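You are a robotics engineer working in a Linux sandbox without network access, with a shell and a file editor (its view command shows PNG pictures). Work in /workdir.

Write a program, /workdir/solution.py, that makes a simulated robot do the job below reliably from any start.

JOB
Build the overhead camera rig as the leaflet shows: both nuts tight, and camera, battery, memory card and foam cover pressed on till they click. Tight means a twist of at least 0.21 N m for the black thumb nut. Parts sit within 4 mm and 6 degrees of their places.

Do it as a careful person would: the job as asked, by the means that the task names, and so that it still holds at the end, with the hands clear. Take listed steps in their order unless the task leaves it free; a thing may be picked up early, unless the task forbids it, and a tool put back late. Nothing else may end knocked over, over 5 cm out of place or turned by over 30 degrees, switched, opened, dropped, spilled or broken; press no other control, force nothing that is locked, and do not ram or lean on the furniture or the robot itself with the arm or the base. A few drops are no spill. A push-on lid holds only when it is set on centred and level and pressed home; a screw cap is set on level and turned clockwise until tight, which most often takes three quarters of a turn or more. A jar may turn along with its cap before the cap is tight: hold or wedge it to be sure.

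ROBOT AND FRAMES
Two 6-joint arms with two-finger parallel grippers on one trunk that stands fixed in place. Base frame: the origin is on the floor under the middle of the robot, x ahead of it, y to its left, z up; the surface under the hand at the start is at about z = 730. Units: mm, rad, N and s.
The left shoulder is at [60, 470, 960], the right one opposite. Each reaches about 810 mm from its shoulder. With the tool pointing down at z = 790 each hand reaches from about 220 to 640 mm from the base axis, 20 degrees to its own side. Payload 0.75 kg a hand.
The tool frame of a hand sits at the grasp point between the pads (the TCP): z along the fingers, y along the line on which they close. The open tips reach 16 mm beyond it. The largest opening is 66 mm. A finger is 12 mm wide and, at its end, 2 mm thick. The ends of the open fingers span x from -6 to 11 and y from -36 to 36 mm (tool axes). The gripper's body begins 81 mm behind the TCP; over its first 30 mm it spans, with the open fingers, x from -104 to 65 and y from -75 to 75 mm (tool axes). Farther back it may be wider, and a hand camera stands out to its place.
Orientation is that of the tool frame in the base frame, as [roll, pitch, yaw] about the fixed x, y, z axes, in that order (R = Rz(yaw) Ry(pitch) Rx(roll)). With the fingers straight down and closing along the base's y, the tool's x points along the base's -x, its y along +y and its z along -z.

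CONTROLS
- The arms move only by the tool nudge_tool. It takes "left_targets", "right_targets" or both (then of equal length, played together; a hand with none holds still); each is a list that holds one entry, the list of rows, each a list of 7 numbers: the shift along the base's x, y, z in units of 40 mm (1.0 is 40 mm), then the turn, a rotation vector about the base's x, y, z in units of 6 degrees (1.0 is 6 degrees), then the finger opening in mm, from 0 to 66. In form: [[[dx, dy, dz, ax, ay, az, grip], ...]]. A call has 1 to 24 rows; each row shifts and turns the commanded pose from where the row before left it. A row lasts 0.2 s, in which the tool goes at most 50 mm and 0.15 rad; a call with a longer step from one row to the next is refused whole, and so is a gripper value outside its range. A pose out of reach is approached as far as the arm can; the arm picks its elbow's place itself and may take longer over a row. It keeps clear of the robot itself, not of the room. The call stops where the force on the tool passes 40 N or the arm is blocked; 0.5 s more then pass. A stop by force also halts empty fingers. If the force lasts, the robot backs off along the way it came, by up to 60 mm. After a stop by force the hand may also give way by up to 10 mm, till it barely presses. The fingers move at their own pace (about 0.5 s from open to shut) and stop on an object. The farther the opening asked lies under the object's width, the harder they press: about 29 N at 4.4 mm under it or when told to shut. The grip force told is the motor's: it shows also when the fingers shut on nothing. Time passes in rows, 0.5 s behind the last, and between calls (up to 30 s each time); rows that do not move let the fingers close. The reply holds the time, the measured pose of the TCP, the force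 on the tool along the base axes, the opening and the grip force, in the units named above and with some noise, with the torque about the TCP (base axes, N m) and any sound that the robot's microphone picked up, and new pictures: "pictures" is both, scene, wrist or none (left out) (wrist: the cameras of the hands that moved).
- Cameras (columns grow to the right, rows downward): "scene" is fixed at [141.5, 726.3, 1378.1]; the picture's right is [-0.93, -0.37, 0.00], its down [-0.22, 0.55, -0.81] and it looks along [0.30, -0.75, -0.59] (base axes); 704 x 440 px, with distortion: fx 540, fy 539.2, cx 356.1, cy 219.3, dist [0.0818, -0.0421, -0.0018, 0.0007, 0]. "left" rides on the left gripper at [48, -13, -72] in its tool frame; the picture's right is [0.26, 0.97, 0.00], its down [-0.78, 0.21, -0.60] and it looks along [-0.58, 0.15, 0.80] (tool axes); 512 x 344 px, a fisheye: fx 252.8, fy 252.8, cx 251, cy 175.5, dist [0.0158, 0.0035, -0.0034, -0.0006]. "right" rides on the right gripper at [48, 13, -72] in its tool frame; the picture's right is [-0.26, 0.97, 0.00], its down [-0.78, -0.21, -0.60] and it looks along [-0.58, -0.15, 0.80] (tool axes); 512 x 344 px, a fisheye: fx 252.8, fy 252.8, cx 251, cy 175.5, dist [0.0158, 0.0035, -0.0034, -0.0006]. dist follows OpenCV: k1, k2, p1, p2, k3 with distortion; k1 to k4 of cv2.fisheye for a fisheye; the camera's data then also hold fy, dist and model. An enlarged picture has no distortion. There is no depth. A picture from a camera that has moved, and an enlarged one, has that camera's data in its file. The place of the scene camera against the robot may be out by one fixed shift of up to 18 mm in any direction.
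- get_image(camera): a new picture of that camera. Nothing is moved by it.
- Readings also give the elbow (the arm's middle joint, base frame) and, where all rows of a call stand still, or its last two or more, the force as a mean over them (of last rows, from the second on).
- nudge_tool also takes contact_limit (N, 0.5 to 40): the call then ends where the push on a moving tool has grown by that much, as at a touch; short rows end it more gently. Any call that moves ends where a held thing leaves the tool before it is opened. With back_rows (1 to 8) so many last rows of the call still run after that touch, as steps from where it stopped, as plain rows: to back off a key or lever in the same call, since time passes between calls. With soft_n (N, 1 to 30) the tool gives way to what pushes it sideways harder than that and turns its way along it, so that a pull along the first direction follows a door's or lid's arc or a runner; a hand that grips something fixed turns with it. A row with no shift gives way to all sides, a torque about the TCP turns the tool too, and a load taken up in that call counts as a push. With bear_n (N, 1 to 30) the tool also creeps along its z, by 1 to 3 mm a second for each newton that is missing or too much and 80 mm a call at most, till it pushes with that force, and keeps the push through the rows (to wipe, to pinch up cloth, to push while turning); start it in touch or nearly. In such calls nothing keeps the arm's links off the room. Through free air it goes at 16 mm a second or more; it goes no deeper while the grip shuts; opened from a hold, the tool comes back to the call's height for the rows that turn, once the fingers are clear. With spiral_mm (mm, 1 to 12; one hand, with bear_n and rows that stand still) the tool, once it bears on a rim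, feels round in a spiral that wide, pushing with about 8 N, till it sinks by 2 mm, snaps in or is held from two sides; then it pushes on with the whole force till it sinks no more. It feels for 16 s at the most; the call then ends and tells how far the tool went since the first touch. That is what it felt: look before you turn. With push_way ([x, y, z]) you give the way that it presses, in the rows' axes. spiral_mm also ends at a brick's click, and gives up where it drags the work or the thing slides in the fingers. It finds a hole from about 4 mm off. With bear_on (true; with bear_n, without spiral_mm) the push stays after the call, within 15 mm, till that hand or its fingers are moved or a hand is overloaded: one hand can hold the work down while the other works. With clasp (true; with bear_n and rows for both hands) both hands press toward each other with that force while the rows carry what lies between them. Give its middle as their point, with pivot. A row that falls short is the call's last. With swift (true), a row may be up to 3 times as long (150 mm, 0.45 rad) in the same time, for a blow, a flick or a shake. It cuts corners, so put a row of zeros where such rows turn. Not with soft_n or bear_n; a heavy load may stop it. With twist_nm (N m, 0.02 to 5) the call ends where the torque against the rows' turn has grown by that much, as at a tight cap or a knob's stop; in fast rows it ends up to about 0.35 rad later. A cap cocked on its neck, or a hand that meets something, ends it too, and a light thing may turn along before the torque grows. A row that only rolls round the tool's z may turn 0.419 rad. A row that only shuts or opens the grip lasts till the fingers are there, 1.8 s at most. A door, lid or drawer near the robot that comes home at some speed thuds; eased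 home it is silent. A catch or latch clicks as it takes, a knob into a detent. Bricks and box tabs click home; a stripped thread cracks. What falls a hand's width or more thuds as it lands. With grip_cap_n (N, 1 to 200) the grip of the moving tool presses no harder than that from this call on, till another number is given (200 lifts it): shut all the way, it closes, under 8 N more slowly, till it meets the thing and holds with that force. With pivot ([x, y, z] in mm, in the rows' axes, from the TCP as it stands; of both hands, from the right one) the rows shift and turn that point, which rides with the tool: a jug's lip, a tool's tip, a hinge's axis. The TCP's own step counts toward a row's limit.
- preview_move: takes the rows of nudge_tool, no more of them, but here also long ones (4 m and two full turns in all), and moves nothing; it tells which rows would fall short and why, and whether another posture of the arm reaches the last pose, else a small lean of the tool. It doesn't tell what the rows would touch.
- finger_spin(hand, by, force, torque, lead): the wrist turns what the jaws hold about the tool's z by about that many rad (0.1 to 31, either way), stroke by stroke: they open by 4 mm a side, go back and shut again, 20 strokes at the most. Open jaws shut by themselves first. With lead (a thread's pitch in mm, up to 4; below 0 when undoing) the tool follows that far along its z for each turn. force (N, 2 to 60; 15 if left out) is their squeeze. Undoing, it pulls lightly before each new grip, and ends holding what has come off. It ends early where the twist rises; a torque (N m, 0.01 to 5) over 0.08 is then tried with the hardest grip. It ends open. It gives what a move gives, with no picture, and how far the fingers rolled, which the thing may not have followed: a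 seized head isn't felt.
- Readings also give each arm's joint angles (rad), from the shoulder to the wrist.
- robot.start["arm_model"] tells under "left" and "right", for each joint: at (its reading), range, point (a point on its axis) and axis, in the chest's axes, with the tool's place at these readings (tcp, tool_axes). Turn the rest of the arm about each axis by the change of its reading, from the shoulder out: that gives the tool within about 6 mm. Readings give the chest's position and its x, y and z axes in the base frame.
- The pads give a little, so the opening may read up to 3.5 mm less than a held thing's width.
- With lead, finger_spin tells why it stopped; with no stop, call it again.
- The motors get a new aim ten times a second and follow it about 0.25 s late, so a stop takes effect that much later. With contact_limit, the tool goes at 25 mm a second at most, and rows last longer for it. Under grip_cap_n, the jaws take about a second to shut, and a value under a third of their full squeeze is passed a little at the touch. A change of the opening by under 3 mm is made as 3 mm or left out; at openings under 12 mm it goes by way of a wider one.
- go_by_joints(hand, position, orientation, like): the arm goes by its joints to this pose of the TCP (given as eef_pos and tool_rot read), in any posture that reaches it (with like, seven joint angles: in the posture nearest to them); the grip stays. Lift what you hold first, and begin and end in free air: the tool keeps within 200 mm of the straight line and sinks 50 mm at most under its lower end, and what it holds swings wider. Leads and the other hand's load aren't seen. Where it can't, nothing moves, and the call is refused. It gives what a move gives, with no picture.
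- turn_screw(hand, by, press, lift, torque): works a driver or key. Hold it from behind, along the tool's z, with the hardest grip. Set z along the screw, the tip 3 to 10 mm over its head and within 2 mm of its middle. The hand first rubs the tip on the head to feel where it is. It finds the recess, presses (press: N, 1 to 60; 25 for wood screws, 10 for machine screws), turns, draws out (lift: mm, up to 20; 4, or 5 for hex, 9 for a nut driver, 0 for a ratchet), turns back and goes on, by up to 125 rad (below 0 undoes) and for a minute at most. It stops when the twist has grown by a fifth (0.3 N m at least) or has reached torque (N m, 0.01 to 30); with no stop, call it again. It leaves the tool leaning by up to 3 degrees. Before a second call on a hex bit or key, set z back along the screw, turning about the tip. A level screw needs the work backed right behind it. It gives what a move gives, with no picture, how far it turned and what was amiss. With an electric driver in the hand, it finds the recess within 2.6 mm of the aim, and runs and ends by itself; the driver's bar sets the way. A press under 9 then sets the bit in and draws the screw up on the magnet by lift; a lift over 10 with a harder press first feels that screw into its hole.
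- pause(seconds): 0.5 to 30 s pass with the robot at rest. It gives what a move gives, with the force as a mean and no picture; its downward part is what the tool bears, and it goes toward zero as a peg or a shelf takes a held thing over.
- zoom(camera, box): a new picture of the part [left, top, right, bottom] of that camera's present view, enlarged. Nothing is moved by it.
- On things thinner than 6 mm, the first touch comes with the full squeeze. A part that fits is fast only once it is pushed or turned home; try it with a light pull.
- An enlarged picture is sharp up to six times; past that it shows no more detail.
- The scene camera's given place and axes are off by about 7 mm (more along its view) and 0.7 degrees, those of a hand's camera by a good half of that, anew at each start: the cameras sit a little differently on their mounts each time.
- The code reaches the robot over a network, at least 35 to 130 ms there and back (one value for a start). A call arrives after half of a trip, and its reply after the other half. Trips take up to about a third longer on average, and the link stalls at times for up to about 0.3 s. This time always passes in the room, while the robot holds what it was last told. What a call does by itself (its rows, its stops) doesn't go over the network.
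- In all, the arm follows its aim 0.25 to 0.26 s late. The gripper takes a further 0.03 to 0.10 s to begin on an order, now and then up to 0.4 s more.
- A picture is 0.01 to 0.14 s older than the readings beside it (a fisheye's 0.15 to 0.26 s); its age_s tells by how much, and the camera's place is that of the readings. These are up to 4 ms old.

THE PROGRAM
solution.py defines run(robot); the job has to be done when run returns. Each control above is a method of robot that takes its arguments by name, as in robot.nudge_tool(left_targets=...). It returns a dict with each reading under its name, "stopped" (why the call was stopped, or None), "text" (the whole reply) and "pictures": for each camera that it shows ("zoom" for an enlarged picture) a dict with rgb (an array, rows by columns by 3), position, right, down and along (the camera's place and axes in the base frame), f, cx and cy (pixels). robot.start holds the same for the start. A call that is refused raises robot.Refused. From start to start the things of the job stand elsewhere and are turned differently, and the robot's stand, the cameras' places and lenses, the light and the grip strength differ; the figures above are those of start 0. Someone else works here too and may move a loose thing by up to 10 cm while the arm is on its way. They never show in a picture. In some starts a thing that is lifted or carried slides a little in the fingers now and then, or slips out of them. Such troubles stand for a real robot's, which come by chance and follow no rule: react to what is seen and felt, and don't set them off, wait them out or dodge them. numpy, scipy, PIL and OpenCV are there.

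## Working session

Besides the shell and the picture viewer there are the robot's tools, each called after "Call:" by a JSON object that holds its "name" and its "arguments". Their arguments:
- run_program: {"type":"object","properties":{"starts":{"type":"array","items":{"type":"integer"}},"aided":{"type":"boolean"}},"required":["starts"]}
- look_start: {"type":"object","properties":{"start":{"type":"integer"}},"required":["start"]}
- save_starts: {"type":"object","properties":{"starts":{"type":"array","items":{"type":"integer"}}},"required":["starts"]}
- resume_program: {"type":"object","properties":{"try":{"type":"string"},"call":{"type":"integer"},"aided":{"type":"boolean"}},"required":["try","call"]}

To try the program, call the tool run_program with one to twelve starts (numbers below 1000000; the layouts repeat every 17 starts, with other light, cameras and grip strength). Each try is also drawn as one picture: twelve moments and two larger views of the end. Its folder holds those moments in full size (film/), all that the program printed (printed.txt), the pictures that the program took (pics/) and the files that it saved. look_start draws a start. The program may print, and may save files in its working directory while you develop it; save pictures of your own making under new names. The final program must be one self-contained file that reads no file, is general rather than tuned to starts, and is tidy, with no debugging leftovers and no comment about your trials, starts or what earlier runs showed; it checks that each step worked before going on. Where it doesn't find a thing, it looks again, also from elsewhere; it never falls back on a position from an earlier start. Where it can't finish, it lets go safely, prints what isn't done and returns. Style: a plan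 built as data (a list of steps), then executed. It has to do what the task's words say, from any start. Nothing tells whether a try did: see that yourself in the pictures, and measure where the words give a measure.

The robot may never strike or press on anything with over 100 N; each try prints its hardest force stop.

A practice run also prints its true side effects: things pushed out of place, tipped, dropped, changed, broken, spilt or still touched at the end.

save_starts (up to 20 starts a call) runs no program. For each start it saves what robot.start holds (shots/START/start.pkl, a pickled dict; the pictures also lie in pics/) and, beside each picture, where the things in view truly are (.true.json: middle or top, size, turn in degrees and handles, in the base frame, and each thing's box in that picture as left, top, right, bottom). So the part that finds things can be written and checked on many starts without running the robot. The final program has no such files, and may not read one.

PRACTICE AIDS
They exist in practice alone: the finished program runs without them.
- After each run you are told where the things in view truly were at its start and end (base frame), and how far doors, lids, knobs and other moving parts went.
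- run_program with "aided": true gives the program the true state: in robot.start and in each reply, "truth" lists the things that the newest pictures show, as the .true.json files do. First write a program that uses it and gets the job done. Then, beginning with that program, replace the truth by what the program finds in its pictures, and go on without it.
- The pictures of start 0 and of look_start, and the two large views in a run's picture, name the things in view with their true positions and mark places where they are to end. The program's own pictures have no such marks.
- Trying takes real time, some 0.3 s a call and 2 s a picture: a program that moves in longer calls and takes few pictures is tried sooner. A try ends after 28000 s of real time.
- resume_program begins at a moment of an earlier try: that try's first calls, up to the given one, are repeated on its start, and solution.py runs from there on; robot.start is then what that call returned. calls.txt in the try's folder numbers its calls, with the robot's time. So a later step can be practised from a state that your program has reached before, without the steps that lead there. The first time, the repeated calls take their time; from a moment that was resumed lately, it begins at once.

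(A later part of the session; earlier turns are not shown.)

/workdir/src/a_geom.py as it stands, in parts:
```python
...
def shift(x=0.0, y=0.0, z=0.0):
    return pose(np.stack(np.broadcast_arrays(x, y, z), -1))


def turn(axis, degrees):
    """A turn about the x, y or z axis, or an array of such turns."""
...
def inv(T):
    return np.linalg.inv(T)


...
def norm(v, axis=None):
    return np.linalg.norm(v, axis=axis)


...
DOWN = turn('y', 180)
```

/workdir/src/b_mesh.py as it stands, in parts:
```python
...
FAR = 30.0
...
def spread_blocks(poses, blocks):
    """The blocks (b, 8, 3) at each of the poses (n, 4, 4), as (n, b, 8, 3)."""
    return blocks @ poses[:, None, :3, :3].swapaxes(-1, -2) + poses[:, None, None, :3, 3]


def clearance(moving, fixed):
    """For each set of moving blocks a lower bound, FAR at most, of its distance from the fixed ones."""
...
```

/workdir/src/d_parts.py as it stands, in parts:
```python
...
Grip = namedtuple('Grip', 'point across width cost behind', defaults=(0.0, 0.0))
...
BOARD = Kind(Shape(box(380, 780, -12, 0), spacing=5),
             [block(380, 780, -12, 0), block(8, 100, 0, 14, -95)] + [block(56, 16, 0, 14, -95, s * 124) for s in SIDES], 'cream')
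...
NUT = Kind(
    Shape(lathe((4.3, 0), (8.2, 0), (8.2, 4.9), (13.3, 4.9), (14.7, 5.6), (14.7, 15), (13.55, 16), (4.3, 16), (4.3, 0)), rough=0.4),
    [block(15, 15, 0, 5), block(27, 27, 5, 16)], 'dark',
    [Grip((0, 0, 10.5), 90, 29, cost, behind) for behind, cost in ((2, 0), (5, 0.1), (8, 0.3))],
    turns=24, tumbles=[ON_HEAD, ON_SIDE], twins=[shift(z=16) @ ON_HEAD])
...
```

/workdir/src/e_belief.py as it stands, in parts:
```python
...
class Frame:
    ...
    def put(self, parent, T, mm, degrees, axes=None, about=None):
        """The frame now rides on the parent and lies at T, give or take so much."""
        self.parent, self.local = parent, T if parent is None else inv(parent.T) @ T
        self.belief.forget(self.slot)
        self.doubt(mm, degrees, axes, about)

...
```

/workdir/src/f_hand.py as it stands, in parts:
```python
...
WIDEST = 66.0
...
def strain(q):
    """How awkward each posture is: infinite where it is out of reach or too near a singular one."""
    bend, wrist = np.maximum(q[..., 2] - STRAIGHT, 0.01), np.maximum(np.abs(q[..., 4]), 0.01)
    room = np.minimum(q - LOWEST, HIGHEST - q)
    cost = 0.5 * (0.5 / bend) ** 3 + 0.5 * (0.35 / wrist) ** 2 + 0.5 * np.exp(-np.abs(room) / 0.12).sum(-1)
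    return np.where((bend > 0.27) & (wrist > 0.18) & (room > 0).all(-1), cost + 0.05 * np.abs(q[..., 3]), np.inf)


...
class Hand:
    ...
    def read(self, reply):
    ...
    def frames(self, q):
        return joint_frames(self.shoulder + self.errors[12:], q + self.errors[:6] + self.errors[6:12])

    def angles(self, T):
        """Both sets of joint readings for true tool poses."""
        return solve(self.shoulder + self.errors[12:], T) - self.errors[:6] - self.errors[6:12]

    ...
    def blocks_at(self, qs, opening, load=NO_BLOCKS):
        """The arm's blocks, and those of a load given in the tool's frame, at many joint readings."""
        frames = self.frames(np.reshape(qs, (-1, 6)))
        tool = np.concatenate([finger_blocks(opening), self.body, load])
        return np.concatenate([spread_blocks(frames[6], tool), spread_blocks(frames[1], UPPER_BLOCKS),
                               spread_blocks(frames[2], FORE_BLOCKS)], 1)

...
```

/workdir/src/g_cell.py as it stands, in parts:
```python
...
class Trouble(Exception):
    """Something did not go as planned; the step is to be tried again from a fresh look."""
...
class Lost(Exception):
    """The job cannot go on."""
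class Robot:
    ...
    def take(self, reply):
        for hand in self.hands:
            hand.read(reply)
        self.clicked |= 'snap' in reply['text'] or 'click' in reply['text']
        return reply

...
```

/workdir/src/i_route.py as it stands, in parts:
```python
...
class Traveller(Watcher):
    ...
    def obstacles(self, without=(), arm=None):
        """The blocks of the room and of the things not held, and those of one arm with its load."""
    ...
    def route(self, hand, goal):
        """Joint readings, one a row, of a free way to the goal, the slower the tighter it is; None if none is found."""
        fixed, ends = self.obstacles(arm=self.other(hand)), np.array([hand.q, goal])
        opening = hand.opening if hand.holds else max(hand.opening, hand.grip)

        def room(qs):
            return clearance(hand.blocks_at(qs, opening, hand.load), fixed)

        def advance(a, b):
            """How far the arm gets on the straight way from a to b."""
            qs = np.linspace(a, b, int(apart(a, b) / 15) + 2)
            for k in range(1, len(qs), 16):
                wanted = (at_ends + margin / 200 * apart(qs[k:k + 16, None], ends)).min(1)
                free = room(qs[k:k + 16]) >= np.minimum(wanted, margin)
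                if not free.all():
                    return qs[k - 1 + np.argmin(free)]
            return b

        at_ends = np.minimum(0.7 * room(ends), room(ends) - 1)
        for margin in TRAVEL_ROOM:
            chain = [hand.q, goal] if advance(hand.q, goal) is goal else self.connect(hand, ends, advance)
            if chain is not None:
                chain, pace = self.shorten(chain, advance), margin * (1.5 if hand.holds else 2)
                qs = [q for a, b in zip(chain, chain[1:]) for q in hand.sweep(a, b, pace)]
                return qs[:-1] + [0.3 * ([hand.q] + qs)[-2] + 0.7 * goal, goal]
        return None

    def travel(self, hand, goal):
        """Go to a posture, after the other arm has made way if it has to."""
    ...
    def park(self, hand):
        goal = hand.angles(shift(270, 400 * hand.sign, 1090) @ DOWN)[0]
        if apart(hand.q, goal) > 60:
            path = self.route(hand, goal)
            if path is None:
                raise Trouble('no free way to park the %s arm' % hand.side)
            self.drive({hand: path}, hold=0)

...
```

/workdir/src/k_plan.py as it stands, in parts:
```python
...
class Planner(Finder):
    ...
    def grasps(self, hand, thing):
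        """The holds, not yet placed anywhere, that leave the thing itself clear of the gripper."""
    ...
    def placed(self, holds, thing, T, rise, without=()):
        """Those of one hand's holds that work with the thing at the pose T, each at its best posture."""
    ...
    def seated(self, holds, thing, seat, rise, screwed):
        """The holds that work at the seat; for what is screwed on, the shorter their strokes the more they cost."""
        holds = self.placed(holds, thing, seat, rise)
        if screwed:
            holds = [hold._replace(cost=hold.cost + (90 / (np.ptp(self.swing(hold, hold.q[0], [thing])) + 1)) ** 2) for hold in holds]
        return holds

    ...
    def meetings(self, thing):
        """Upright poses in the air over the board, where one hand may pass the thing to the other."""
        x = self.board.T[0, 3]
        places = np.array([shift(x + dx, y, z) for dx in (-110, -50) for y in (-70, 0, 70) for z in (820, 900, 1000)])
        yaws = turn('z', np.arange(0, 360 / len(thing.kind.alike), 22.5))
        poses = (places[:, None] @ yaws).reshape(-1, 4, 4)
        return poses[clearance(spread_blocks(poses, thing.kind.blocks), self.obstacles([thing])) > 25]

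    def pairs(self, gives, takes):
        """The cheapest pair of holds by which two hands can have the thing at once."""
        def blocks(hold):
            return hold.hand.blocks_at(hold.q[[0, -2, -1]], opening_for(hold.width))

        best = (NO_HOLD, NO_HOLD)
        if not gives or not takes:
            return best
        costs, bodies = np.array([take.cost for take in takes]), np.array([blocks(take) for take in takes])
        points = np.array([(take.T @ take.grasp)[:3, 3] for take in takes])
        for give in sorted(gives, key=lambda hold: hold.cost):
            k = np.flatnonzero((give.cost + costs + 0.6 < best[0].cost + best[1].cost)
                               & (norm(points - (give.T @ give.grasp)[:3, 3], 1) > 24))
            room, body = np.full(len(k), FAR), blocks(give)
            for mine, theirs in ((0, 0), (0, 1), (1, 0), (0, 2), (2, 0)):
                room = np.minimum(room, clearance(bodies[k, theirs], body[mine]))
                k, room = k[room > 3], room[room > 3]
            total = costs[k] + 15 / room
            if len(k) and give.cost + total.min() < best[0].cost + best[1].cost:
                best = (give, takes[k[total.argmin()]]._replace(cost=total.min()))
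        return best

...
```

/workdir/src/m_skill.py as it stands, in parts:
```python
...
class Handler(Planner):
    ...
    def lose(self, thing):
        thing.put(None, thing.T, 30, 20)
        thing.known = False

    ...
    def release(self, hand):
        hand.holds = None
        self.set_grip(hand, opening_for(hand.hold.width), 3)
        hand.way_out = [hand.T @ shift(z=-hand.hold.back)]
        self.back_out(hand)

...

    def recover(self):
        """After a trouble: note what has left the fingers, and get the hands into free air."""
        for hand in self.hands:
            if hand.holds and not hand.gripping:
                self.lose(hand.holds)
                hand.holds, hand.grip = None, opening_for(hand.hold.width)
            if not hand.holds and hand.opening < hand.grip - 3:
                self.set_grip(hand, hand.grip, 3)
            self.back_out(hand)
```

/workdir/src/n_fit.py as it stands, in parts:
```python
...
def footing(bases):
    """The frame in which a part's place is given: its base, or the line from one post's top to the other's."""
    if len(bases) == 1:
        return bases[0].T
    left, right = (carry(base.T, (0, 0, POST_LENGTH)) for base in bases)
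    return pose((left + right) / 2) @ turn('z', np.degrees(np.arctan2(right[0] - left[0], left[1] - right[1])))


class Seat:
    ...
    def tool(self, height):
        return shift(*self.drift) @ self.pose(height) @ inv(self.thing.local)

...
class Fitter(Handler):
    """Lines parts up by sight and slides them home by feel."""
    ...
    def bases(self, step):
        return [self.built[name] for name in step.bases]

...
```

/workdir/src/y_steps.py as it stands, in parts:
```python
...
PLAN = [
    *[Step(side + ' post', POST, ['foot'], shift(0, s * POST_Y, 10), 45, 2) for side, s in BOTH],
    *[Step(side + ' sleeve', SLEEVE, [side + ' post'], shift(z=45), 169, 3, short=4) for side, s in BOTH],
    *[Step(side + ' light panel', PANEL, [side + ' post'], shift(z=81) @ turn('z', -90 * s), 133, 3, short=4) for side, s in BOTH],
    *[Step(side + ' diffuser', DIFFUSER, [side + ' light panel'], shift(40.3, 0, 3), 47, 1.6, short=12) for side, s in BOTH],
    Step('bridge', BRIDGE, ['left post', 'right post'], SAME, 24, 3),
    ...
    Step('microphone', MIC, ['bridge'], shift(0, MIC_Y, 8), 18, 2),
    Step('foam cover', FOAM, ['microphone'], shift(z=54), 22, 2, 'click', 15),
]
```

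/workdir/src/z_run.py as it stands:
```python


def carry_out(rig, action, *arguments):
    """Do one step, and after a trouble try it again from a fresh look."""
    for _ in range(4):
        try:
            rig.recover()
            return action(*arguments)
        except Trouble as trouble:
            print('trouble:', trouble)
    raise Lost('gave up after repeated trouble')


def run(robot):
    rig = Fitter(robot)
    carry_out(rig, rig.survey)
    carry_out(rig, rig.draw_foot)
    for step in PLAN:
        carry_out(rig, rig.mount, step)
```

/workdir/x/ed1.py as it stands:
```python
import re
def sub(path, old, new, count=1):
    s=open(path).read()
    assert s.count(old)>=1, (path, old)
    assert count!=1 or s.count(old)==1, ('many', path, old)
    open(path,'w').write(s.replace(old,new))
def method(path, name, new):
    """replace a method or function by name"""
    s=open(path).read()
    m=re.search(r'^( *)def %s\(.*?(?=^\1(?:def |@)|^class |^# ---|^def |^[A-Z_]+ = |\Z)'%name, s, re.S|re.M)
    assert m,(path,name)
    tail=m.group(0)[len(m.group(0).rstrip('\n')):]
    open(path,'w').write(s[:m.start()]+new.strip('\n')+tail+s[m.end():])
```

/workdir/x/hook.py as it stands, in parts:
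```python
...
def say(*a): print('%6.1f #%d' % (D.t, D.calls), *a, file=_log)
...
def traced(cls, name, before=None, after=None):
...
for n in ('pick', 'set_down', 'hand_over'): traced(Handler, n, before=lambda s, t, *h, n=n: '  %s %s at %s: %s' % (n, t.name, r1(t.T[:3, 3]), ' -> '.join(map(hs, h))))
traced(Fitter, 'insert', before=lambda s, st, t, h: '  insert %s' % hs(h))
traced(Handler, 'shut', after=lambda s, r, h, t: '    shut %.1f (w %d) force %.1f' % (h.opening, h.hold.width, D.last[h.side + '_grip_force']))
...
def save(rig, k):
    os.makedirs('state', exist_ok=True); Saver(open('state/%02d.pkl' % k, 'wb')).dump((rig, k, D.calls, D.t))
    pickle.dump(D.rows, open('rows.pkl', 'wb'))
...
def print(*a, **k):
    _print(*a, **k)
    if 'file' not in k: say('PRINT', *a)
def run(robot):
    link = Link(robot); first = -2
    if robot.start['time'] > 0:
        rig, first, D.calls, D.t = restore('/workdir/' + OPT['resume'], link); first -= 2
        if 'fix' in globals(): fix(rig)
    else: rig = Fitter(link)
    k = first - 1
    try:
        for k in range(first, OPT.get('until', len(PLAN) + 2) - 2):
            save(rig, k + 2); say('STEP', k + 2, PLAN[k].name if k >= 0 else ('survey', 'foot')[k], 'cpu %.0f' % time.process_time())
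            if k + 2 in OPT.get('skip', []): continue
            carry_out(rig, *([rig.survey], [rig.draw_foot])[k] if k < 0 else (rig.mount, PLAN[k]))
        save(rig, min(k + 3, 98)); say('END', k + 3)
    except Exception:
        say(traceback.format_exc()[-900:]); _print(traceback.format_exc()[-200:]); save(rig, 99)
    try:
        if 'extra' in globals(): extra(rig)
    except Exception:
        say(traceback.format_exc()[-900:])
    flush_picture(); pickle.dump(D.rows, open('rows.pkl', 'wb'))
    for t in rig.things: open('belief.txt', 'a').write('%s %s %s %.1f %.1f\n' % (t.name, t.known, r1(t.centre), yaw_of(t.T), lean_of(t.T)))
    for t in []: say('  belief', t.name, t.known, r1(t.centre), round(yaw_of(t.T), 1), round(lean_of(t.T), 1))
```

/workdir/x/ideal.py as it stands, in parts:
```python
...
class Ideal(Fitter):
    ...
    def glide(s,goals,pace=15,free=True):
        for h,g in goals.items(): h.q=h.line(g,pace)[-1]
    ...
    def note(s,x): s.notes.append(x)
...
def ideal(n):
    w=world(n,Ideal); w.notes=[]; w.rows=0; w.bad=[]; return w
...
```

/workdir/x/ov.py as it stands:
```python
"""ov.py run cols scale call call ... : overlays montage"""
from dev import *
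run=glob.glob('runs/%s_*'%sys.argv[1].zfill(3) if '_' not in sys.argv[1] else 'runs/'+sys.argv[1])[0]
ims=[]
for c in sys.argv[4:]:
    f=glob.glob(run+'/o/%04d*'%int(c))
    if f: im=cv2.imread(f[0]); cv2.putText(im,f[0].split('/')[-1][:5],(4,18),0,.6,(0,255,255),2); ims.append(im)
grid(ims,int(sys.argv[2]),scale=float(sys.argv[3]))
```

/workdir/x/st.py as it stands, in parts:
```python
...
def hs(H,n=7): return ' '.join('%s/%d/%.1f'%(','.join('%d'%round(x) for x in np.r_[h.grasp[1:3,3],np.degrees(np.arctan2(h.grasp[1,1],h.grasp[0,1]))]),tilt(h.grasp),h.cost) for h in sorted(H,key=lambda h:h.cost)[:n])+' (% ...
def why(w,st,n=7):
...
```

Call:
{"name": "resume_program", "arguments": {"try": "036_start3", "call": 1039}}

```text
start 3: the program ran to its end; ended at 1601 s after 66 calls; force stops 0; side effects: none; picture: runs/043_start3/film.png
truly, at the start (base frame, mm): rig foot middle [518.0, -70.0, 769.0], turned -90.0 degrees; rig post middle [588.0, 260.0, 854.0], turned -90.0 degrees; spacer sleeve middle [284.0, -42.0, 760.0], turned 157.0 degrees; light panel middle [482.0, 164.0, 767.0], turned 142.0 degrees; diffuser middle [363.0, 281.0, 778.0], turned -90.0 degrees; rig post middle [588.0, 180.0, 854.0], turned -90.0 degrees; spacer sleeve middle [290.0, -98.0, 760.0], turned 158.0 degrees; light panel middle [487.0, 282.0, 767.0], turned -76.0 degrees; diffuser middle [363.0, 231.0, 778.0], turned -90.0 degrees; camera bridge middle [368.0, -70.0, 769.0], turned -90.0 degrees; camera lens middle [482.0, -305.0, 773.0], turned -90.0 degrees; microphone middle [588.0, -310.0, 784.0], turned -90.0 degrees; black thumb nut middle [297.0, -174.0, 750.0], turned 136.0 degrees; black thumb nut middle [296.0, -320.0, 750.0], turned 163.0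 degrees; film camera middle [480.0, -451.0, 763.0], turned 111.0 degrees; camera battery middle [588.0, -410.0, 771.0], turned -90.0 degrees
truly, at the end (base frame, mm): rig foot middle [518.0, -70.0, 769.0], turned -90.0 degrees; rig post middle [518.0, 80.0, 859.0], turned -91.0 degrees; spacer sleeve middle [518.0, 80.0, 815.0], turned 180.0 degrees; light panel middle [519.0, -204.0, 858.0], turned 88.0 degrees; diffuser middle [518.0, 39.0, 869.0], turned -91.0 degrees; rig post middle [518.0, -220.0, 859.0], turned 178.0 degrees; spacer sleeve middle [518.0, -219.0, 815.0], turned -91.0 degrees; light panel middle [518.0, 64.0, 858.0], turned -91.0 degrees; diffuser middle [519.0, -178.0, 869.0], turned -92.0 degrees; camera bridge middle [518.0, -70.0, 955.0], turned -90.0 degrees; camera lens middle [482.0, -305.0, 773.0], turned -90.0 degrees; microphone middle [518.0, -165.0, 988.0], turned -136.0 degrees; black thumb nut middle [518.0, 80.0, 958.0], turned 115.0 degrees; black thumb nut middle [518.0, -220.0, 958.0], turned 9.0 degrees; film camera middle [480.0, -451.0, 763.0], turned 111.0 degrees; camera battery middle [588.0, -410.0, 771.0], turned -90.0 degrees
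```

```bash
cd /workdir; awk '/STEP 18/{f=1} f' runs/043_start3/log.txt | cut -c1-200; ls runs/043_start3/o
```

```text
1554.7 #1070 STEP 18 foam cover cpu 3
1554.7 #1070   pick foam cover at [ 365.9 -446.2  741.3]: right tilt -45 at [ 0.  0. 18.] w33 cost 0.5
1560.0 #1071     drive r 18 err [-1.6  0.3 -0.5]
1560.0 #1072     look r foam cover 0.86 (1.2,0.1)
1561.1 #1073     glide r err [-2.1  0.8 -0.7  0.2  0.4  0.1] F [ 1.2 -0.3  0.4]
1561.1 #1074     look r foam cover 0.86 (0.7,0.1)
1562.8 #1075     glide r err [-2.7  1.  -1.6  0.4  0.5  0.1] F [-0.1 -0.3  1.2]
1563.6 #1076     glide r err [-0.6  1.  -1.1 -0.2  0.1  0. ] F [-0.2  0.4 -1.9]
1565.7 #1077     shut 22.0 (w 33) force 11.2
1567.1 #1078     glide r err [-0.4 -0.1 -0.9 -0.   0.1 -0. ] F [ 2.1 -0.1 -2.7]
1567.1 #1079     hold r open 22.0 0.61 0.60 moved [ 0.  -0.3  0. ] [-0.9  0.9 -0.3]
1567.1 #1079   insert right tilt -45 at [-0.6  0.4 17.2] w33 cost 0.1
1572.7 #1080     drive l 24 err [ 1.5  1.  -0.3]
1581.7 #1082     drive r 38 err [0.4 0.3 5.1]
1585.8 #1083     drive l 16 err [ 0.4 -0.  -3.8]
1585.8 #1084     hold r open 22.0 0.69 0.69 moved [-0.  -0.1 -0. ] [ 1.   0.4 -1.6]
1585.8 #1085     look r foam cover 0.68 (0.2,0.1)
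1585.8 #1086     look l foam cover 0.68 (4.4,0.5); microphone 0.79 (4.7,0.2); bridge 0.86 (1.9,0.3); right nut 0.74 (0.3,0.1)
1585.8 #1086    watch h 21.2 error [3.13 1.25]
1587.6 #1087     glide r err [-0.2  0.1  1.1 -0.  -0.2 -0. ] F [-1.1 -1.4  0.5]
1587.6 #1088     look r foam cover 0.72 (0.2,0.1)
1587.6 #1089     look l foam cover 0.73 (1.7,0.4); microphone 0.82 (0.1,0.0); bridge 0.86 (0.1,0.1); right nut 0.74 (0.1,0.1)
1587.6 #1089    watch h 7.3 error [1.69 0.59]
1588.8 #1090     glide r err [ 0.6  0.6  1.7  0.3  0.  -0. ] F [-1.3 -0.8 -0.7]
1588.8 #1091     look r foam cover 0.84 (0.1,0.0)
1588.8 #1092     look l foam cover 0.75 (0.2,0.1); microphone 0.79 (0.1,0.1); bridge 0.85 (0.1,0.0); right nut 0.75 (0.1,0.1)
1588.8 #1092    watch h 5.7 error [1.29 0.31]
1589.9 #1093     glide r err [ 0.8  0.  -0.2 -0.1  0.2  0. ] F [0.1 1.3 1.3]
1589.9 #1093    slide from 25.3 error [0.79 0.22]
1589.9 #1093    lowest -3.0
1590.7 #1094     lead1 z 1042.2 err [ 0.7 -0.1  0.2  0.3 -0.  -0.1] F [ 2.5  3.  -0.2] M [ 0.    0.03 -0.04]
1591.5 #1095     lead1 z 1038.7 err [ 0.8 -1.3  1.7  0.1 -0.1 -0.4] F [ 1.  -0.5  1.1] M [-0.02  0.07 -0.08]
1592.3 #1096     lead1 z 1035.2 err [ 1.1 -1.   2.3  0.2 -0.2 -0.3] F [0.2 0.2 0.4] M [-0.08  0.07 -0.06]
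1593.0 #1097     lead1 z 1031.7 err [ 0.7 -1.4  2.4  0.2 -0.2 -0.4] F [0.2 0.6 1.2] M [-0.06  0.09 -0.08]
1593.0 #1097    slid True to 13.7 error [1.52 0.31]
1594.4 #1098     push F [-0.5 -0.5  0.4] M [ 0.01 -0.04  0.07] at [ 514.4 -167.2 1026.7]
1595.8 #1099     push F [1.7 1.5 5. ] M [ 0.02 -0.02 -0.05] at [ 514.3 -168.  1020.3]
1597.2 #1100   REPLY None ['heard: snap']
1597.2 #1100     push F [ 3.   2.4 11.5] M [ 0.19 -0.16 -0.07] at [ 515.3 -167.  1016.5]
1598.2 #1101    pressed True to -3.5 error [0.36 1.26]
1600.9 #1103     glide r err [-0.2  0.5  1.3  0.3 -0.2  0. ] F [ 0.8  1.1 -0.8]
1600.9 #1105    seen height -3.5 off [-1.5  0.1 -3.5  0.  -0.6 -0.3] microphone 0.94 (1.1,0.4); foam cover 0.87 (1.5,0.8)
1600.9 #1105 END 19
1041r.jpg
1043r.jpg
1048r.jpg
1052r.jpg
1053r.jpg
1054l.jpg
1056r.jpg
1057l.jpg
1059r.jpg
1060l.jpg
1066r.jpg
1070l.jpg
1072r.jpg
1074r.jpg
1079r.jpg
1084r.jpg
1085r.jpg
1086l.jpg
1088r.jpg
1089l.jpg
1091r.jpg
1092l.jpg
1105l.jpg
```

```bash
cd /workdir && ./py x/ov.py 043_start3 3 0.7 1079 1084 1086 1091 1092 1105
```

```text
(no output)
```

View /workdir/v/m1.png

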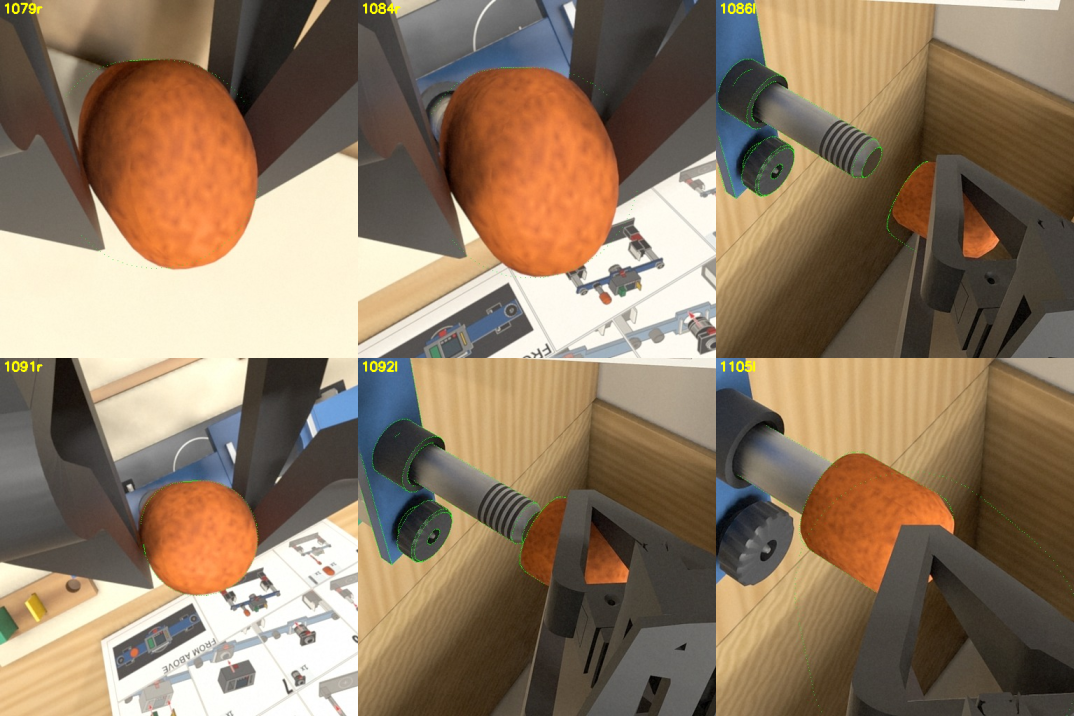

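```bash
cd /workdir && cat x/ideal.py; cat x/st.py; cat > x/ed2.py <<'E'
exec(open('x/ed1.py').read())
sub('src/y_steps.py', "shift(z=54), 22, 2, 'click', 15)", "shift(z=50.5), 25.5, 2, 'click', 18)")
sub('src/k_plan.py', '''            k = np.flatnonzero((give.cost + costs + 0.6 < best[0].cost + best[1].cost)
                               & (norm(points - (give.T @ give.grasp)[:3, 3], 1) > 24))''', '''            tool = give.T @ give.grasp
            k = np.flatnonzero((give.cost + costs + 0.6 < best[0].cost + best[1].cost)
                               & ((norm(tools[:, :3, 3] - tool[:3, 3], 1) > 24) | (np.abs(tools[:, :3, 1] @ tool[:3, 1]) < 0.3)))''')
sub('src/k_plan.py', '''        points = np.array([(take.T @ take.grasp)[:3, 3] for take in takes])
''', '''        tools = np.array([take.T @ take.grasp for take in takes])
''')
sub('src/i_route.py', '''            return clearance(hand.blocks_at(qs, opening, hand.load), fixed)
''', '''            inward = hand.frames(qs)[-1][:, 0, 3] - table_edge
            return np.minimum(clearance(hand.blocks_at(qs, opening, hand.load), fixed), inward if hand.holds else FAR)
''')
sub('src/i_route.py', '''        opening = hand.opening if hand.holds else max(hand.opening, hand.grip)
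''', '''        opening = hand.opening if hand.holds else max(hand.opening, hand.grip)
        table_edge = self.board.T[0, 3] - BOARD.size[0] / 2
''')
sub('src/i_route.py', '''"""Joint readings, one a row, of a free way to the goal, the slower the tighter it is; None if none is found."""''',
 '''"""Joint readings, one a row, of a free way to the goal, the slower the tighter it is; None if none is found.
        A load stays over the table."""''')
sub('src/m_skill.py', '''    def recover(self):''', '''    def lay_aside(self, hand):
        """Put down what the hand holds on a free part of the board, however it sits in the fingers."""
        thing, hold = hand.holds, hand.hold._replace(cost=0.0, grasp=inv(hand.holds.local))
        ways = (turn('z', np.arange(0, 360, 30))[:, None] @ turn('y', np.arange(-60, 61, 7.5)) @ DOWN @ thing.local).reshape(-1, 4, 4)
        corners = spread_blocks(ways, thing.kind.blocks).reshape(len(ways), -1, 3)
        ways = shift(*-corners.mean(1).T[:2], 2 - corners[..., 2].min(1)) @ ways
        askew = 1 - (ways[:, 2, :3] @ np.array(thing.kind.rests)[:, 2, :3].T).max(1)
        places = np.array([self.board.T @ shift(x, y) for x in range(-120, 121, 40) for y in range(-320, 321, 40)])
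        poses = (places[:, None] @ ways).reshape(-1, 4, 4)
        cost = strain(hand.angles(poses @ hold.grasp)).min(1) + np.tile(30 * askew, len(places))
        poses = poses[np.argsort(cost)[:3000]]
        poses = poses[clearance(spread_blocks(shift(z=9) @ poses, thing.kind.blocks), self.obstacles()) > 9]
        for T in poses[:200]:
            for hold_there in self.placed([hold], thing, T, 25):
                self.travel(hand, hold_there.q[-3])
                self.glide({hand: hold_there.T @ hold.grasp}, 5, free=False)
                self.lose(thing)
                return self.release(hand)
        raise Trouble('there is no room to lay the %s aside' % thing.name)

    def empty_hands(self):
        for hand in self.hands:
            if hand.holds:
                self.lay_aside(hand)

    def withdraw(self):
        self.empty_hands()
        for hand in self.hands:
            hand.grip = WIDEST
            self.park(hand)

    def recover(self):''')
open('src/z_run.py','w').write('''

ATTEMPTS = 9


def carry_out(rig, action, *arguments):
    """Do one step. After a trouble try it again from a fresh look, and after several with a fresh grip too."""
    for attempt in range(ATTEMPTS):
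        try:
            rig.recover()
            if attempt % 4 == 0 and attempt:
                rig.empty_hands()
            return action(*arguments)
        except (Trouble, rig.robot.Refused) as trouble:
            print('trouble:', trouble)
    raise Lost('the trouble does not end')


def run(robot):
    rig = Fitter(robot)
    try:
        carry_out(rig, rig.survey)
        carry_out(rig, rig.draw_foot)
        for step in PLAN:
            carry_out(rig, rig.mount, step)
        print('The rig is built.')
    except Lost as reason:
        print('Stopped: %s. Not done: %s.' % (reason, ', '.join(step.name for step in PLAN if step.name not in rig.built)))
    with contextlib.suppress(Lost):
        carry_out(rig, rig.withdraw)
''')
sub('x/hook.py', '''        save(rig, min(k + 3, 98)); say('END', k + 3)
''', '''        save(rig, min(k + 3, 98)); say('END', k + 3)
        if k + 3 == 19: carry_out(rig, rig.withdraw)
''')
sub('x/hook.py', '''traced(Fitter, 'insert',''', '''traced(Handler, 'lay_aside', before=lambda s, h: '  lay_aside %s' % h.holds.name)
traced(Fitter, 'insert',''')
E
./py x/ed2.py && ./py build.py && /usr/bin/time -v ./py x/ideal.py 16 2>&1 | grep -v '^\s[A-LN-Z]' | cut -c1-200 | tail -50
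```

```text
"""ideal.py S ... : the whole plan on a perfect robot (planning and routing only)"""
exec(open('x/t7.py').read().split("if __name__")[0])
class Ideal(Fitter):
    def play(s,*a,**k): pass
    def drive(s,paths,hold=1):
        for h,qs in paths.items(): h.q=qs[-1]; h.opening=h.opening if h.holds else h.grip; s.rows+=len(qs)
    def glide(s,goals,pace=15,free=True):
        for h,g in goals.items(): h.q=h.line(g,pace)[-1]
    def lead(s,h,start,goals,pace=8,**k):
        for g in goals: h.q=h.line(g,pace)[-1]
        return h.q
    def set_grip(s,h,o,rows=2): h.grip=h.opening=o
    def shut(s,h,t): h.grip=h.hold.width-8; h.opening=h.hold.width
    def inspect(s,*a,**k): pass
    def look(s,h,things,*a,**k): return [True]*len(things)
    def check_hold(s,h,e=None): return True
    def check_seat(s,st,t,p,l): t.name=st.name; t.built=True; s.built[st.name]=t; t.put(t.parent,t.T,.5,.5)
    def press_home(s,seat): return True
    def screw_tight(s,seat): s.note('swing%d/%d'%s.swing(seat.hand.hold._replace(T=seat.pose()),seat.hand.q,[seat.thing])); return True
    def slide_in(s,seat): s.lead(seat.hand,0,[seat.tool(seat.step.short)]); return True
    def route(s,h,g):
        t=time.process_time(); r=super().route(h,g); t=time.process_time()-t
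        if r is None or t>2: s.note('ROUTE%s(%.0fs)'%('-FAIL' if r is None else '',t)); s.bad.append((h.side,h.q,g))
        return r
    def note(s,x): s.notes.append(x)
    def pick(s,t,h): s.note('%s%d'%(h.hand.side[0],tilt(h.grasp))); super().pick(t,h)
    def set_down(s,t,h): s.note('_'); super().set_down(t,h)
    def hand_over(s,t,g,h): s.note('~%s%d'%(h.hand.side[0],tilt(h.grasp))); super().hand_over(t,g,h)
    def insert(s,st,t,h): s.note('c%.1f'%h.cost); super().insert(st,t,h)
    def post_watch(s,*a):
        e=super().post_watch(*a)
        if e is None: s.note('NOEYE')
        return e
def ideal(n):
    w=world(n,Ideal); w.notes=[]; w.rows=0; w.bad=[]; return w
if __name__=='__main__':
  for a in sys.argv[1:]:
    w=ideal(int(a)); out=[]; t0=time.process_time(); G['print']=lambda *a: w.note('['+' '.join(map(str,a[1:]))[:40]+']')
    try:
        x0=w.foot.T[:2,3]; carry_out(w,w.draw_foot); out.append('foot %s->%s'%(x0.round(),w.foot.T[:2,3].round())+''.join(w.notes))
        for st in PLAN:
            w.notes=[]; out.append(''.join(x[0] for x in st.name.split())+':'); carry_out(w,w.mount,st); out[-1]+=' '.join(w.notes)
    except Lost as e: out[-1]+=" ".join(w.notes[:3])+" LOST"
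    del G['print']; print(a,'cpu %.0fs rows %d'%(time.process_time()-t0,w.rows),' | '.join(out),flush=True)
"""state(run,k): a saved rig, offline; ideal harness"""
exec(open('x/ideal.py').read().split("if __name__=='__main__':\n  for a in sys.argv[1:]:\n    w=ideal")[0])
def state(run,k,cls=None):
    class U(pickle.Unpickler):
        def persistent_load(s,p): return None if p=='link' else G[p]
        def find_class(s,m,n): return (lambda name:G[name]) if n=='eval' else super().find_class(m,n)
    d=run if '/' in str(run) else glob.glob('runs/%03d_*'%run)[0]
    w=U(open('%s/state/%02d.pkl'%(d,k),'rb')).load()[0]
    w.__class__=cls or Ideal; w.notes=[]; w.rows=0; w.bad=[]
    return w
def hs(H,n=7): return ' '.join('%s/%d/%.1f'%(','.join('%d'%round(x) for x in np.r_[h.grasp[1:3,3],np.degrees(np.arctan2(h.grasp[1,1],h.grasp[0,1]))]),tilt(h.grasp),h.cost) for h in sorted(H,key=lambda h:h.cost)[:n])+' (%d)'%len(H)
def why(w,st,n=7):
    seat=shift(z=st.short)@footing(w.bases(st))@st.place
    for t in [t for t in w.things if t.kind is st.kind and not t.built]:
        print(st.name,'at',t.T[:3,3],round(yaw_of(t.T)),'seat',seat[:3,3],'near',[(u.name,(u.centre-t.centre)[:2].round()) for u in w.things if u is not t and norm(u.centre-t.centre)<110])
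        for hand in w.hands:
            g=w.grasps(hand,t)
            print(' ',hand.side,'firsts',hs(w.placed(g,t,t.T,lift_for(t)),n))
            print(' ',hand.side,'lasts ',hs(w.placed(g,t,seat,st.depth+HOVER-st.short),n))
bash: line 327: /usr/bin/time: No such file or directory
```

```bash
cd /workdir && cat x/t7.py | head -50; cat > x/mem.py <<'E'
import sys,resource
sys.argv=['x/ideal.py']+sys.argv[1:]
exec(open('x/ideal.py').read())
print('maxrss MB',resource.getrusage(resource.RUSAGE_SELF).ru_maxrss/1024)
E
./py x/mem.py 16 2>&1 | tail -5 | cut -c1-900
```

```text
exec(open('x/rp.py').read())
FOAMXY={2:(68,-325),11:(-142,-405)}
def world(s,cls,drag=(0,0)):
    class Rb: start=pickle.load(open('shots/%d/start.pkl'%s,'rb'))
    w=cls(Rb()); TR=[true_pose(t) for t in truth(s)]
    for t in w.things[1:]:
        k=[i for i,(kind,T) in enumerate(TR) if kind is t.kind]
        if k: T=TR.pop(k[0])[1]; t.put(None,T@turn('z',180*(t.kind is FOOT and abs(yaw_of(T))>90)),.5,.3); t.known=True
    w.lay_out_kit()
    for t in w.things:
        if not t.known: t.put(None,w.board.T@shift(*(FOAMXY.get(s,(-150,-360)) if t.kind is FOAM else (60,-390))),.5,.3); t.known=True
    w.foot.local=shift(*drag)@w.foot.local
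    return w
def tilt(g): z=g[:3,2]; return int(round(np.degrees(np.arccos(np.clip(-z[2],-1,1)))*np.sign(-g[2,0]+1e-9)))
if __name__=='__main__':
  for a in sys.argv[1:]:
    s,*d=map(int,a.split(',')); w=world(s,Planner,d or (0,0)); names={'foot':w.foot}; out=[]; t0=time.time()
    for st in PLAN:
        T=names[st.base].T@st.place; best=None
        cands=[t for t in w.things if t.kind is st.kind and not t.built]
        lasts=[h for hand in w.hands for h in w.placed(w.grasps(hand,cands[0]),cands[0],shift(z=st.short)@T,st.depth+10-st.short)]
        for t in cands[:1]:
            rise=40 if t.parent is not None else 25
            firsts=[h for hand in w.hands for h in w.placed(w.grasps(hand,t),t,t.T,rise)]
            d=[(f.cost+l.cost,f,l) for f in firsts for l in lasts if f.hand is l.hand and np.array_equal(f.grasp,l.grasp)]
            c,f,l=min(d,key=lambda e:e[0],default=(np.inf,None,None))
            b,(give,take,air)=w.regrasp(t,firsts,lasts,c)
            if give.cost<np.inf: txt='%s%d%s%s%d %.1f'%(give.hand.side[0],tilt(give.grasp),'~' if air else '_',take.hand.side[0],tilt(take.grasp),b)
            elif f: txt='%s%d %.1f'%(f.hand.side[0],tilt(f.grasp),c)
            else: txt='NONE(%d,%d)'%(len(firsts),len(lasts))
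        out.append(''.join(x[0] for x in st.name.split())+':'+txt)
        t.put(names[st.base],T,.3,.3); t.built=True; names[st.name]=t
    print(a,'%.0fs'%(time.time()-t0),' | '.join(out),flush=True)
16 cpu 19s rows 1433 foot [564. -24.]->[525. -34.] | lp:l83 c0.2 | rp:l38 ~r98 c0.2 | ls:l60 c0.3 | rs:r60 c0.3 | llp:l-8 _ l38 c0.3 | rlp:l0 _ r45 c0.2 | ld:l60 c0.5 | rd:l45 ~r68 c0.4 | b:r-30 c0.5 | ln:r0 _ l-37 c2.1 swing42/-30 | rn:r-8 c1.4 swing18/-90 | l:r68 c0.5 | c:r0 _ r45 c0.4 | mc:r68 c0.4 | b:r68 c0.3 | m:r30 c0.1 | fc:r-45 c0.2
maxrss MB 140.1171875
```

```bash
cd /workdir && cat > x/t_flip.py <<'E'
exec(open('x/ideal.py').read().split("if __name__=='__main__':\n  for a in sys.argv[1:]:\n    w=ideal")[0])
w=ideal(int(sys.argv[1])); G['print']=lambda *a: w.note('['+' '.join(map(str,a[1:]))[:50]+']')
carry_out(w,w.draw_foot)
rest=int(sys.argv[2])
for t in w.things:
    if t.kind is NUT: t.put(None,t.T@NUT.rests[rest],.5,.5)
for st in PLAN[:11]:
    w.notes=[]; t0=time.process_time()
    try: carry_out(w,w.mount,st)
    except Lost: w.note('LOST')
    if st.kind is NUT: print(st.name,w.notes,'%.0fs'%(time.process_time()-t0))
E
./py x/t_flip.py 16 1 2>&1 | tail -5 | cut -c1-500; ./py x/t_flip.py 16 2 2>&1 | tail -5 | cut -c1-500
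```

```text
         ~~~~~~~~~^^^^^^^^^^^^^^
  File "src/z_run.py", line 14, in carry_out
    except (Trouble, rig.robot.Refused) as trouble:
                     ^^^^^^^^^^^^^^^^^
AttributeError: 'Rb' object has no attribute 'Refused'
```

```bash
cd /workdir && sed -i "s/    class Rb: start=pickle.load(open('shots\/%d\/start.pkl'%s,'rb'))/    class Rb: start=pickle.load(open('shots\/%d\/start.pkl'%s,'rb')); Refused=KeyError/" x/t7.py && for r in 1 2; do echo rest $r; ./py x/t_flip.py 16 $r 2>&1 | tail -5 | cut -c1-500; done
```

```text
rest 1
rest 2
```

```bash
cd /workdir && head -20 x/rp.py; cat dev.py | head -20; sed -i "s/if st.kind is NUT: print(st.name,w.notes,'%.0fs'%(time.process_time()-t0))/if st.kind is NUT: sys.stdout.write('%s %s %.0fs\\\\n'%(st.name,w.notes,time.process_time()-t0))/" x/t_flip.py; for r in 1 2; do echo rest $r; ./py x/t_flip.py 16 $r 2>&1 | tail -5 | cut -c1-500; done
```

```text
from dev import *
G=globals(); load(sorted(glob.glob('src/*.py')),G)
RUNS={2:'runs/015_start2',**{s:'runs/016_start%d'%s for s in (4,6,11,13,15,16,0)}}
KINDS={'rig foot':'FOOT','rig post':'POST','spacer sleeve':'SLEEVE','light panel':'PANEL','diffuser':'DIFFUSER','camera bridge':'BRIDGE','camera lens':'LENS','microphone':'MIC','black thumb nut':'NUT','film camera':'CAMERA','camera battery':'BATTERY','memory card':'CARD','foam cover':'FOAM'}
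def truth(s):
    out={}
    for f in glob.glob('shots/%d/pics/*.true.json'%s):
        d=json.load(open(f))
        for t in (d['things'] if isinstance(d,dict) else d):
            out[(t['name'],tuple(np.round(t['centre'])))]=t
    return list(out.values())
def replay(s,cls=None):
    start,L=pickle.load(open(RUNS[s]+'/log.pkl','rb'))
    class Rb:
        def zoom(self,**k):
            if self.fresh: self.fresh=False; return self.next
            v=dict(self.next['pictures']['zoom']); h=w.left if k['camera']=='left' else w.right
            f,m,_=h.optics; b=np.array(k['box'],float); c=np.array([[b[0],b[1]],[b[2],b[3]],[b[0],b[3]],[b[2],b[1]]])-m; r=norm(c,1)[:,None]
            p=np.tan(r/f)*c/r*v['f']+(v['cx'],v['cy']); mid=(p.min(0)+p.max(0))/2; z=1.0
            A=np.array([[z,0,255.5-z*mid[0]],[0,z,255.5-z*mid[1]]])
"""dev helpers"""
import glob,pickle,json,sys,time
import numpy as np, cv2
np.set_printoptions(precision=2,suppress=True,linewidth=200)
def load(names,g):
    for n in names: exec(compile(open(n).read(),n,'exec'),g)
def cam_of(d):
    T=np.eye(4); R=np.array([d['right'],d['down'],d['along']]).T; u,s,v=np.linalg.svd(R); T[:3,:3]=u@v; T[:3,3]=d['position']; return T
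def draw(pic,items,scale=1,bright=1.0):
    im=cv2.resize(np.clip(255*(pic.rgb[...,::-1]/255.)**(1/bright),0,255).astype(np.uint8),None,fx=scale,fy=scale,interpolation=cv2.INTER_CUBIC)
    for n,(sh,T) in enumerate(items):
        k=pic.outline(sh,T,900); P=sh.points[k]@T[:3,:3].T+T[:3,3]
        for u,v in (pic.project(P)+.5)*scale-.5: 
            if 0<=u<im.shape[1]-1 and 0<=v<im.shape[0]-1: im[int(round(v)),int(round(u))]=[(0,255,0),(255,0,255),(0,255,255),(255,255,0)][n%4]
    return im
def grid(ims,cols,out='v/m1.png',scale=1):
    ims=[cv2.resize(i,None,fx=scale,fy=scale,interpolation=cv2.INTER_AREA) for i in ims]
    h=max(i.shape[0] for i in ims); w=max(i.shape[1] for i in ims)
    M=np.zeros(((len(ims)+cols-1)//cols*h,cols*w,3),np.uint8)
    for k,i in enumerate(ims): M[k//cols*h:k//cols*h+i.shape[0],k%cols*w:k%cols*w+i.shape[1]]=i
rest 1
left nut ['[no way is seen to bring the left nut to its place]', '[no way is seen to bring the left nut to its place]', '[no way is seen to bring the left nut to its place]', '[no way is seen to bring the left nut to its place]', '[no way is seen to bring the left nut to its place]', '[no way is seen to bring the left nut to its place]', '[no way is seen to bring the left nut to its place]', '[no way is seen to bring the left nut to its place]', '[no way is seen to bring the left nut to its plac
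right nut ['[no way is seen to bring the right nut to its place]', '[no way is seen to bring the right nut to its place]', '[no way is seen to bring the right nut to its place]', '[no way is seen to bring the right nut to its place]', '[no way is seen to bring the right nut to its place]', '[no way is seen to bring the right nut to its place]', '[no way is seen to bring the right nut to its place]', '[no way is seen to bring the right nut to its place]', '[no way is seen to bring the right nut t
rest 2
left nut ['r-45', '_', 'l-45', 'c2.3', 'swing42/-24'] 11s
right nut ['r83', 'c1.9', 'swing30/-48'] 0s
```

```bash
cd /workdir && cat > x/t_flip2.py <<'E'
exec(open('x/st.py').read())
w=ideal(16)
carry_out(w,w.draw_foot)
for t in w.things:
    if t.kind is NUT: t.put(None,t.T@NUT.rests[1],.5,.5)
for st in PLAN[:9]: carry_out(w,w.mount,st)
st=PLAN[9]; why(w,st,40)
t=[t for t in w.things if t.kind is NUT][0]
seat=footing(w.bases(st))@st.place
firsts={h:w.placed(w.grasps(h,t),t,t.T,25) for h in w.hands}
lasts={h:w.seated(w.grasps(h,t),t,seat,28,True) for h in w.hands}
for T in w.meetings(t):
    for a,b in ((w.left,w.right),(w.right,w.left)):
        g=w.placed(firsts[a],t,T,25); k=w.placed(lasts[b],t,T,25)
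        if g and k: print(T[:3,3].round(),a.side,hs(g,3),'|',hs(k,3),w.pairs(g,k)[0].cost)
E
./py x/t_flip2.py 2>&1 | cut -c1-600 | head -40
```

```text
left nut at [ 367. -457.  746.] 0 seat [522.75 115.62 949.5 ] near [('foam cover', array([-2., 69.]))]
  left firsts  (0)
  left lasts  0,11,90/-52/0.6 0,12,90/53/0.6 0,12,90/-45/0.6 0,12,90/45/0.6 0,11,90/-60/0.6 0,12,90/60/0.6 0,11,90/-68/0.6 0,12,90/68/0.6 0,11,90/-75/0.6 0,11,90/75/0.6 0,11,90/83/0.6 0,10,90/-82/0.6 0,12,90/-37/0.6 0,12,90/38/0.6 0,11,90/90/0.6 0,10,90/-90/0.6 0,10,90/-97/0.7 0,11,90/98/0.7 0,12,90/-30/0.7 0,12,90/30/0.7 0,10,90/-105/0.7 0,10,90/105/0.7 0,13,90/-52/0.7 0,14,90/53/0.7 0,13,90/-45/0.7 0,15,90/45/0.7 0,12,90/-60/0.7 0,14,90/60/0.7 0,11,90/-68/0.7 0,13,90/68/0.7 0,11,90/-75/0.7 0,13,90/75/0.7 0,12,90/83/0.7 0,10,90/-82/0.7 0,14,90/-37/0.7 0,15,90/38/0.7 0,12,90/90/0.7 0,9,90/-90/
  right firsts  (0)
  right lasts  0,11,90/-68/1.5 0,12,90/-68/1.5 0,11,90/-68/1.6 0,13,90/-60/1.9 0,12,90/-60/2.1 0,11,90/-60/2.9 0,14,90/75/3.6 (7)
left nut at [ 341. -191.  758.] 0 seat [522.75 115.62 949.5 ] near []
  left firsts  (0)
  left lasts  0,11,90/-52/0.6 0,12,90/53/0.6 0,12,90/-45/0.6 0,12,90/45/0.6 0,11,90/-60/0.6 0,12,90/60/0.6 0,11,90/-68/0.6 0,12,90/68/0.6 0,11,90/-75/0.6 0,11,90/75/0.6 0,11,90/83/0.6 0,10,90/-82/0.6 0,12,90/-37/0.6 0,12,90/38/0.6 0,11,90/90/0.6 0,10,90/-90/0.6 0,10,90/-97/0.7 0,11,90/98/0.7 0,12,90/-30/0.7 0,12,90/30/0.7 0,10,90/-105/0.7 0,10,90/105/0.7 0,13,90/-52/0.7 0,14,90/53/0.7 0,13,90/-45/0.7 0,15,90/45/0.7 0,12,90/-60/0.7 0,14,90/60/0.7 0,11,90/-68/0.7 0,13,90/68/0.7 0,11,90/-75/0.7 0,13,90/75/0.7 0,12,90/83/0.7 0,10,90/-82/0.7 0,14,90/-37/0.7 0,15,90/38/0.7 0,12,90/90/0.7 0,9,90/-90/
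  right firsts  (0)
  right lasts  0,11,90/-68/1.5 0,12,90/-68/1.5 0,11,90/-68/1.6 0,13,90/-60/1.9 0,12,90/-60/2.1 0,11,90/-60/2.9 0,14,90/75/3.6 (7)
```

```bash
cd /workdir && cat > x/ed2.py <<'E'
exec(open('x/ed1.py').read())
sub('src/d_parts.py', '''[Grip((0, 0, 10.5), 90, 29, cost, behind) for behind, cost in ((2, 0), (5, 0.1), (8, 0.3))],''',
 '''[Grip((0, 0, z), 90, 29, cost, behind) for z, behind, cost in ((10.5, 2, 0), (10.5, 5, 0.1), (10.5, 8, 0.3), (7.5, 11, 2))],''')
E
./py x/ed2.py; sed -i 's/why(w,st,40)/why(w,st,8)/' x/t_flip2.py; ./py x/t_flip2.py 2>&1 | cut -c1-300 | head -50
```

```text
left nut at [ 367. -457.  746.] 0 seat [522.75 115.62 949.5 ] near [('foam cover', array([-2., 69.]))]
  left firsts  (0)
  left lasts  0,11,90/-52/0.6 0,12,90/53/0.6 0,12,90/-45/0.6 0,12,90/45/0.6 0,11,90/-60/0.6 0,12,90/60/0.6 0,11,90/-68/0.6 0,12,90/68/0.6 (123)
  right firsts 0,-4,90/180/2.9 0,-3,90/172/3.0 0,-2,90/165/3.1 0,-4,90/-172/3.1 0,-2,90/158/3.3 0,-1,90/150/3.4 0,-4,90/-165/3.5 0,0,90/142/3.6 (10)
  right lasts  0,11,90/-68/1.5 0,12,90/-68/1.5 0,11,90/-68/1.6 0,13,90/-60/1.9 0,12,90/-60/2.1 0,11,90/-60/2.9 0,14,90/75/3.6 0,9,90/-68/4.5 (9)
left nut at [ 341. -191.  758.] 0 seat [522.75 115.62 949.5 ] near []
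  left firsts 0,2,90/135/5.1 (1)
  left lasts  0,11,90/-52/0.6 0,12,90/53/0.6 0,12,90/-45/0.6 0,12,90/45/0.6 0,11,90/-60/0.6 0,12,90/60/0.6 0,11,90/-68/0.6 0,12,90/68/0.6 (123)
  right firsts 0,-4,90/180/2.8 0,-3,90/172/2.9 0,-4,90/-172/3.0 0,-2,90/165/3.1 0,-2,90/158/3.3 0,-1,90/150/3.5 0,-4,90/-165/3.5 0,0,90/142/3.6 (10)
  right lasts  0,11,90/-68/1.5 0,12,90/-68/1.5 0,11,90/-68/1.6 0,13,90/-60/1.9 0,12,90/-60/2.1 0,11,90/-60/2.9 0,14,90/75/3.6 0,9,90/-68/4.5 (9)
[ 399.    0. 1000.] right 0,2,90/135/4.4 (1) | 0,11,90/-60/2.6 0,11,90/-75/2.6 0,13,90/-52/2.7 (123) 4.367375247882302
[ 399.   70. 1000.] right 0,2,90/135/4.4 0,0,90/142/4.8 (2) | 0,11,90/-60/2.6 0,11,90/-75/2.6 0,13,90/-52/2.7 (123) 4.414986956526328
[ 459.  -70. 1000.] right 0,2,90/135/4.2 (1) | 0,11,90/-75/2.7 0,11,90/-60/2.7 0,11,90/-75/2.8 (99) 4.248791604082652
[ 459.    0. 1000.] right 0,2,90/135/4.1 0,0,90/142/4.5 (2) | 0,11,90/-75/2.6 0,11,90/-60/2.6 0,13,90/-52/2.7 (111) 4.091617841714805
[ 459.   70. 1000.] right 0,2,90/135/4.3 (1) | 0,11,90/-60/2.6 0,11,90/-75/2.6 0,13,90/-52/2.7 (123) 4.2891855254332985
```

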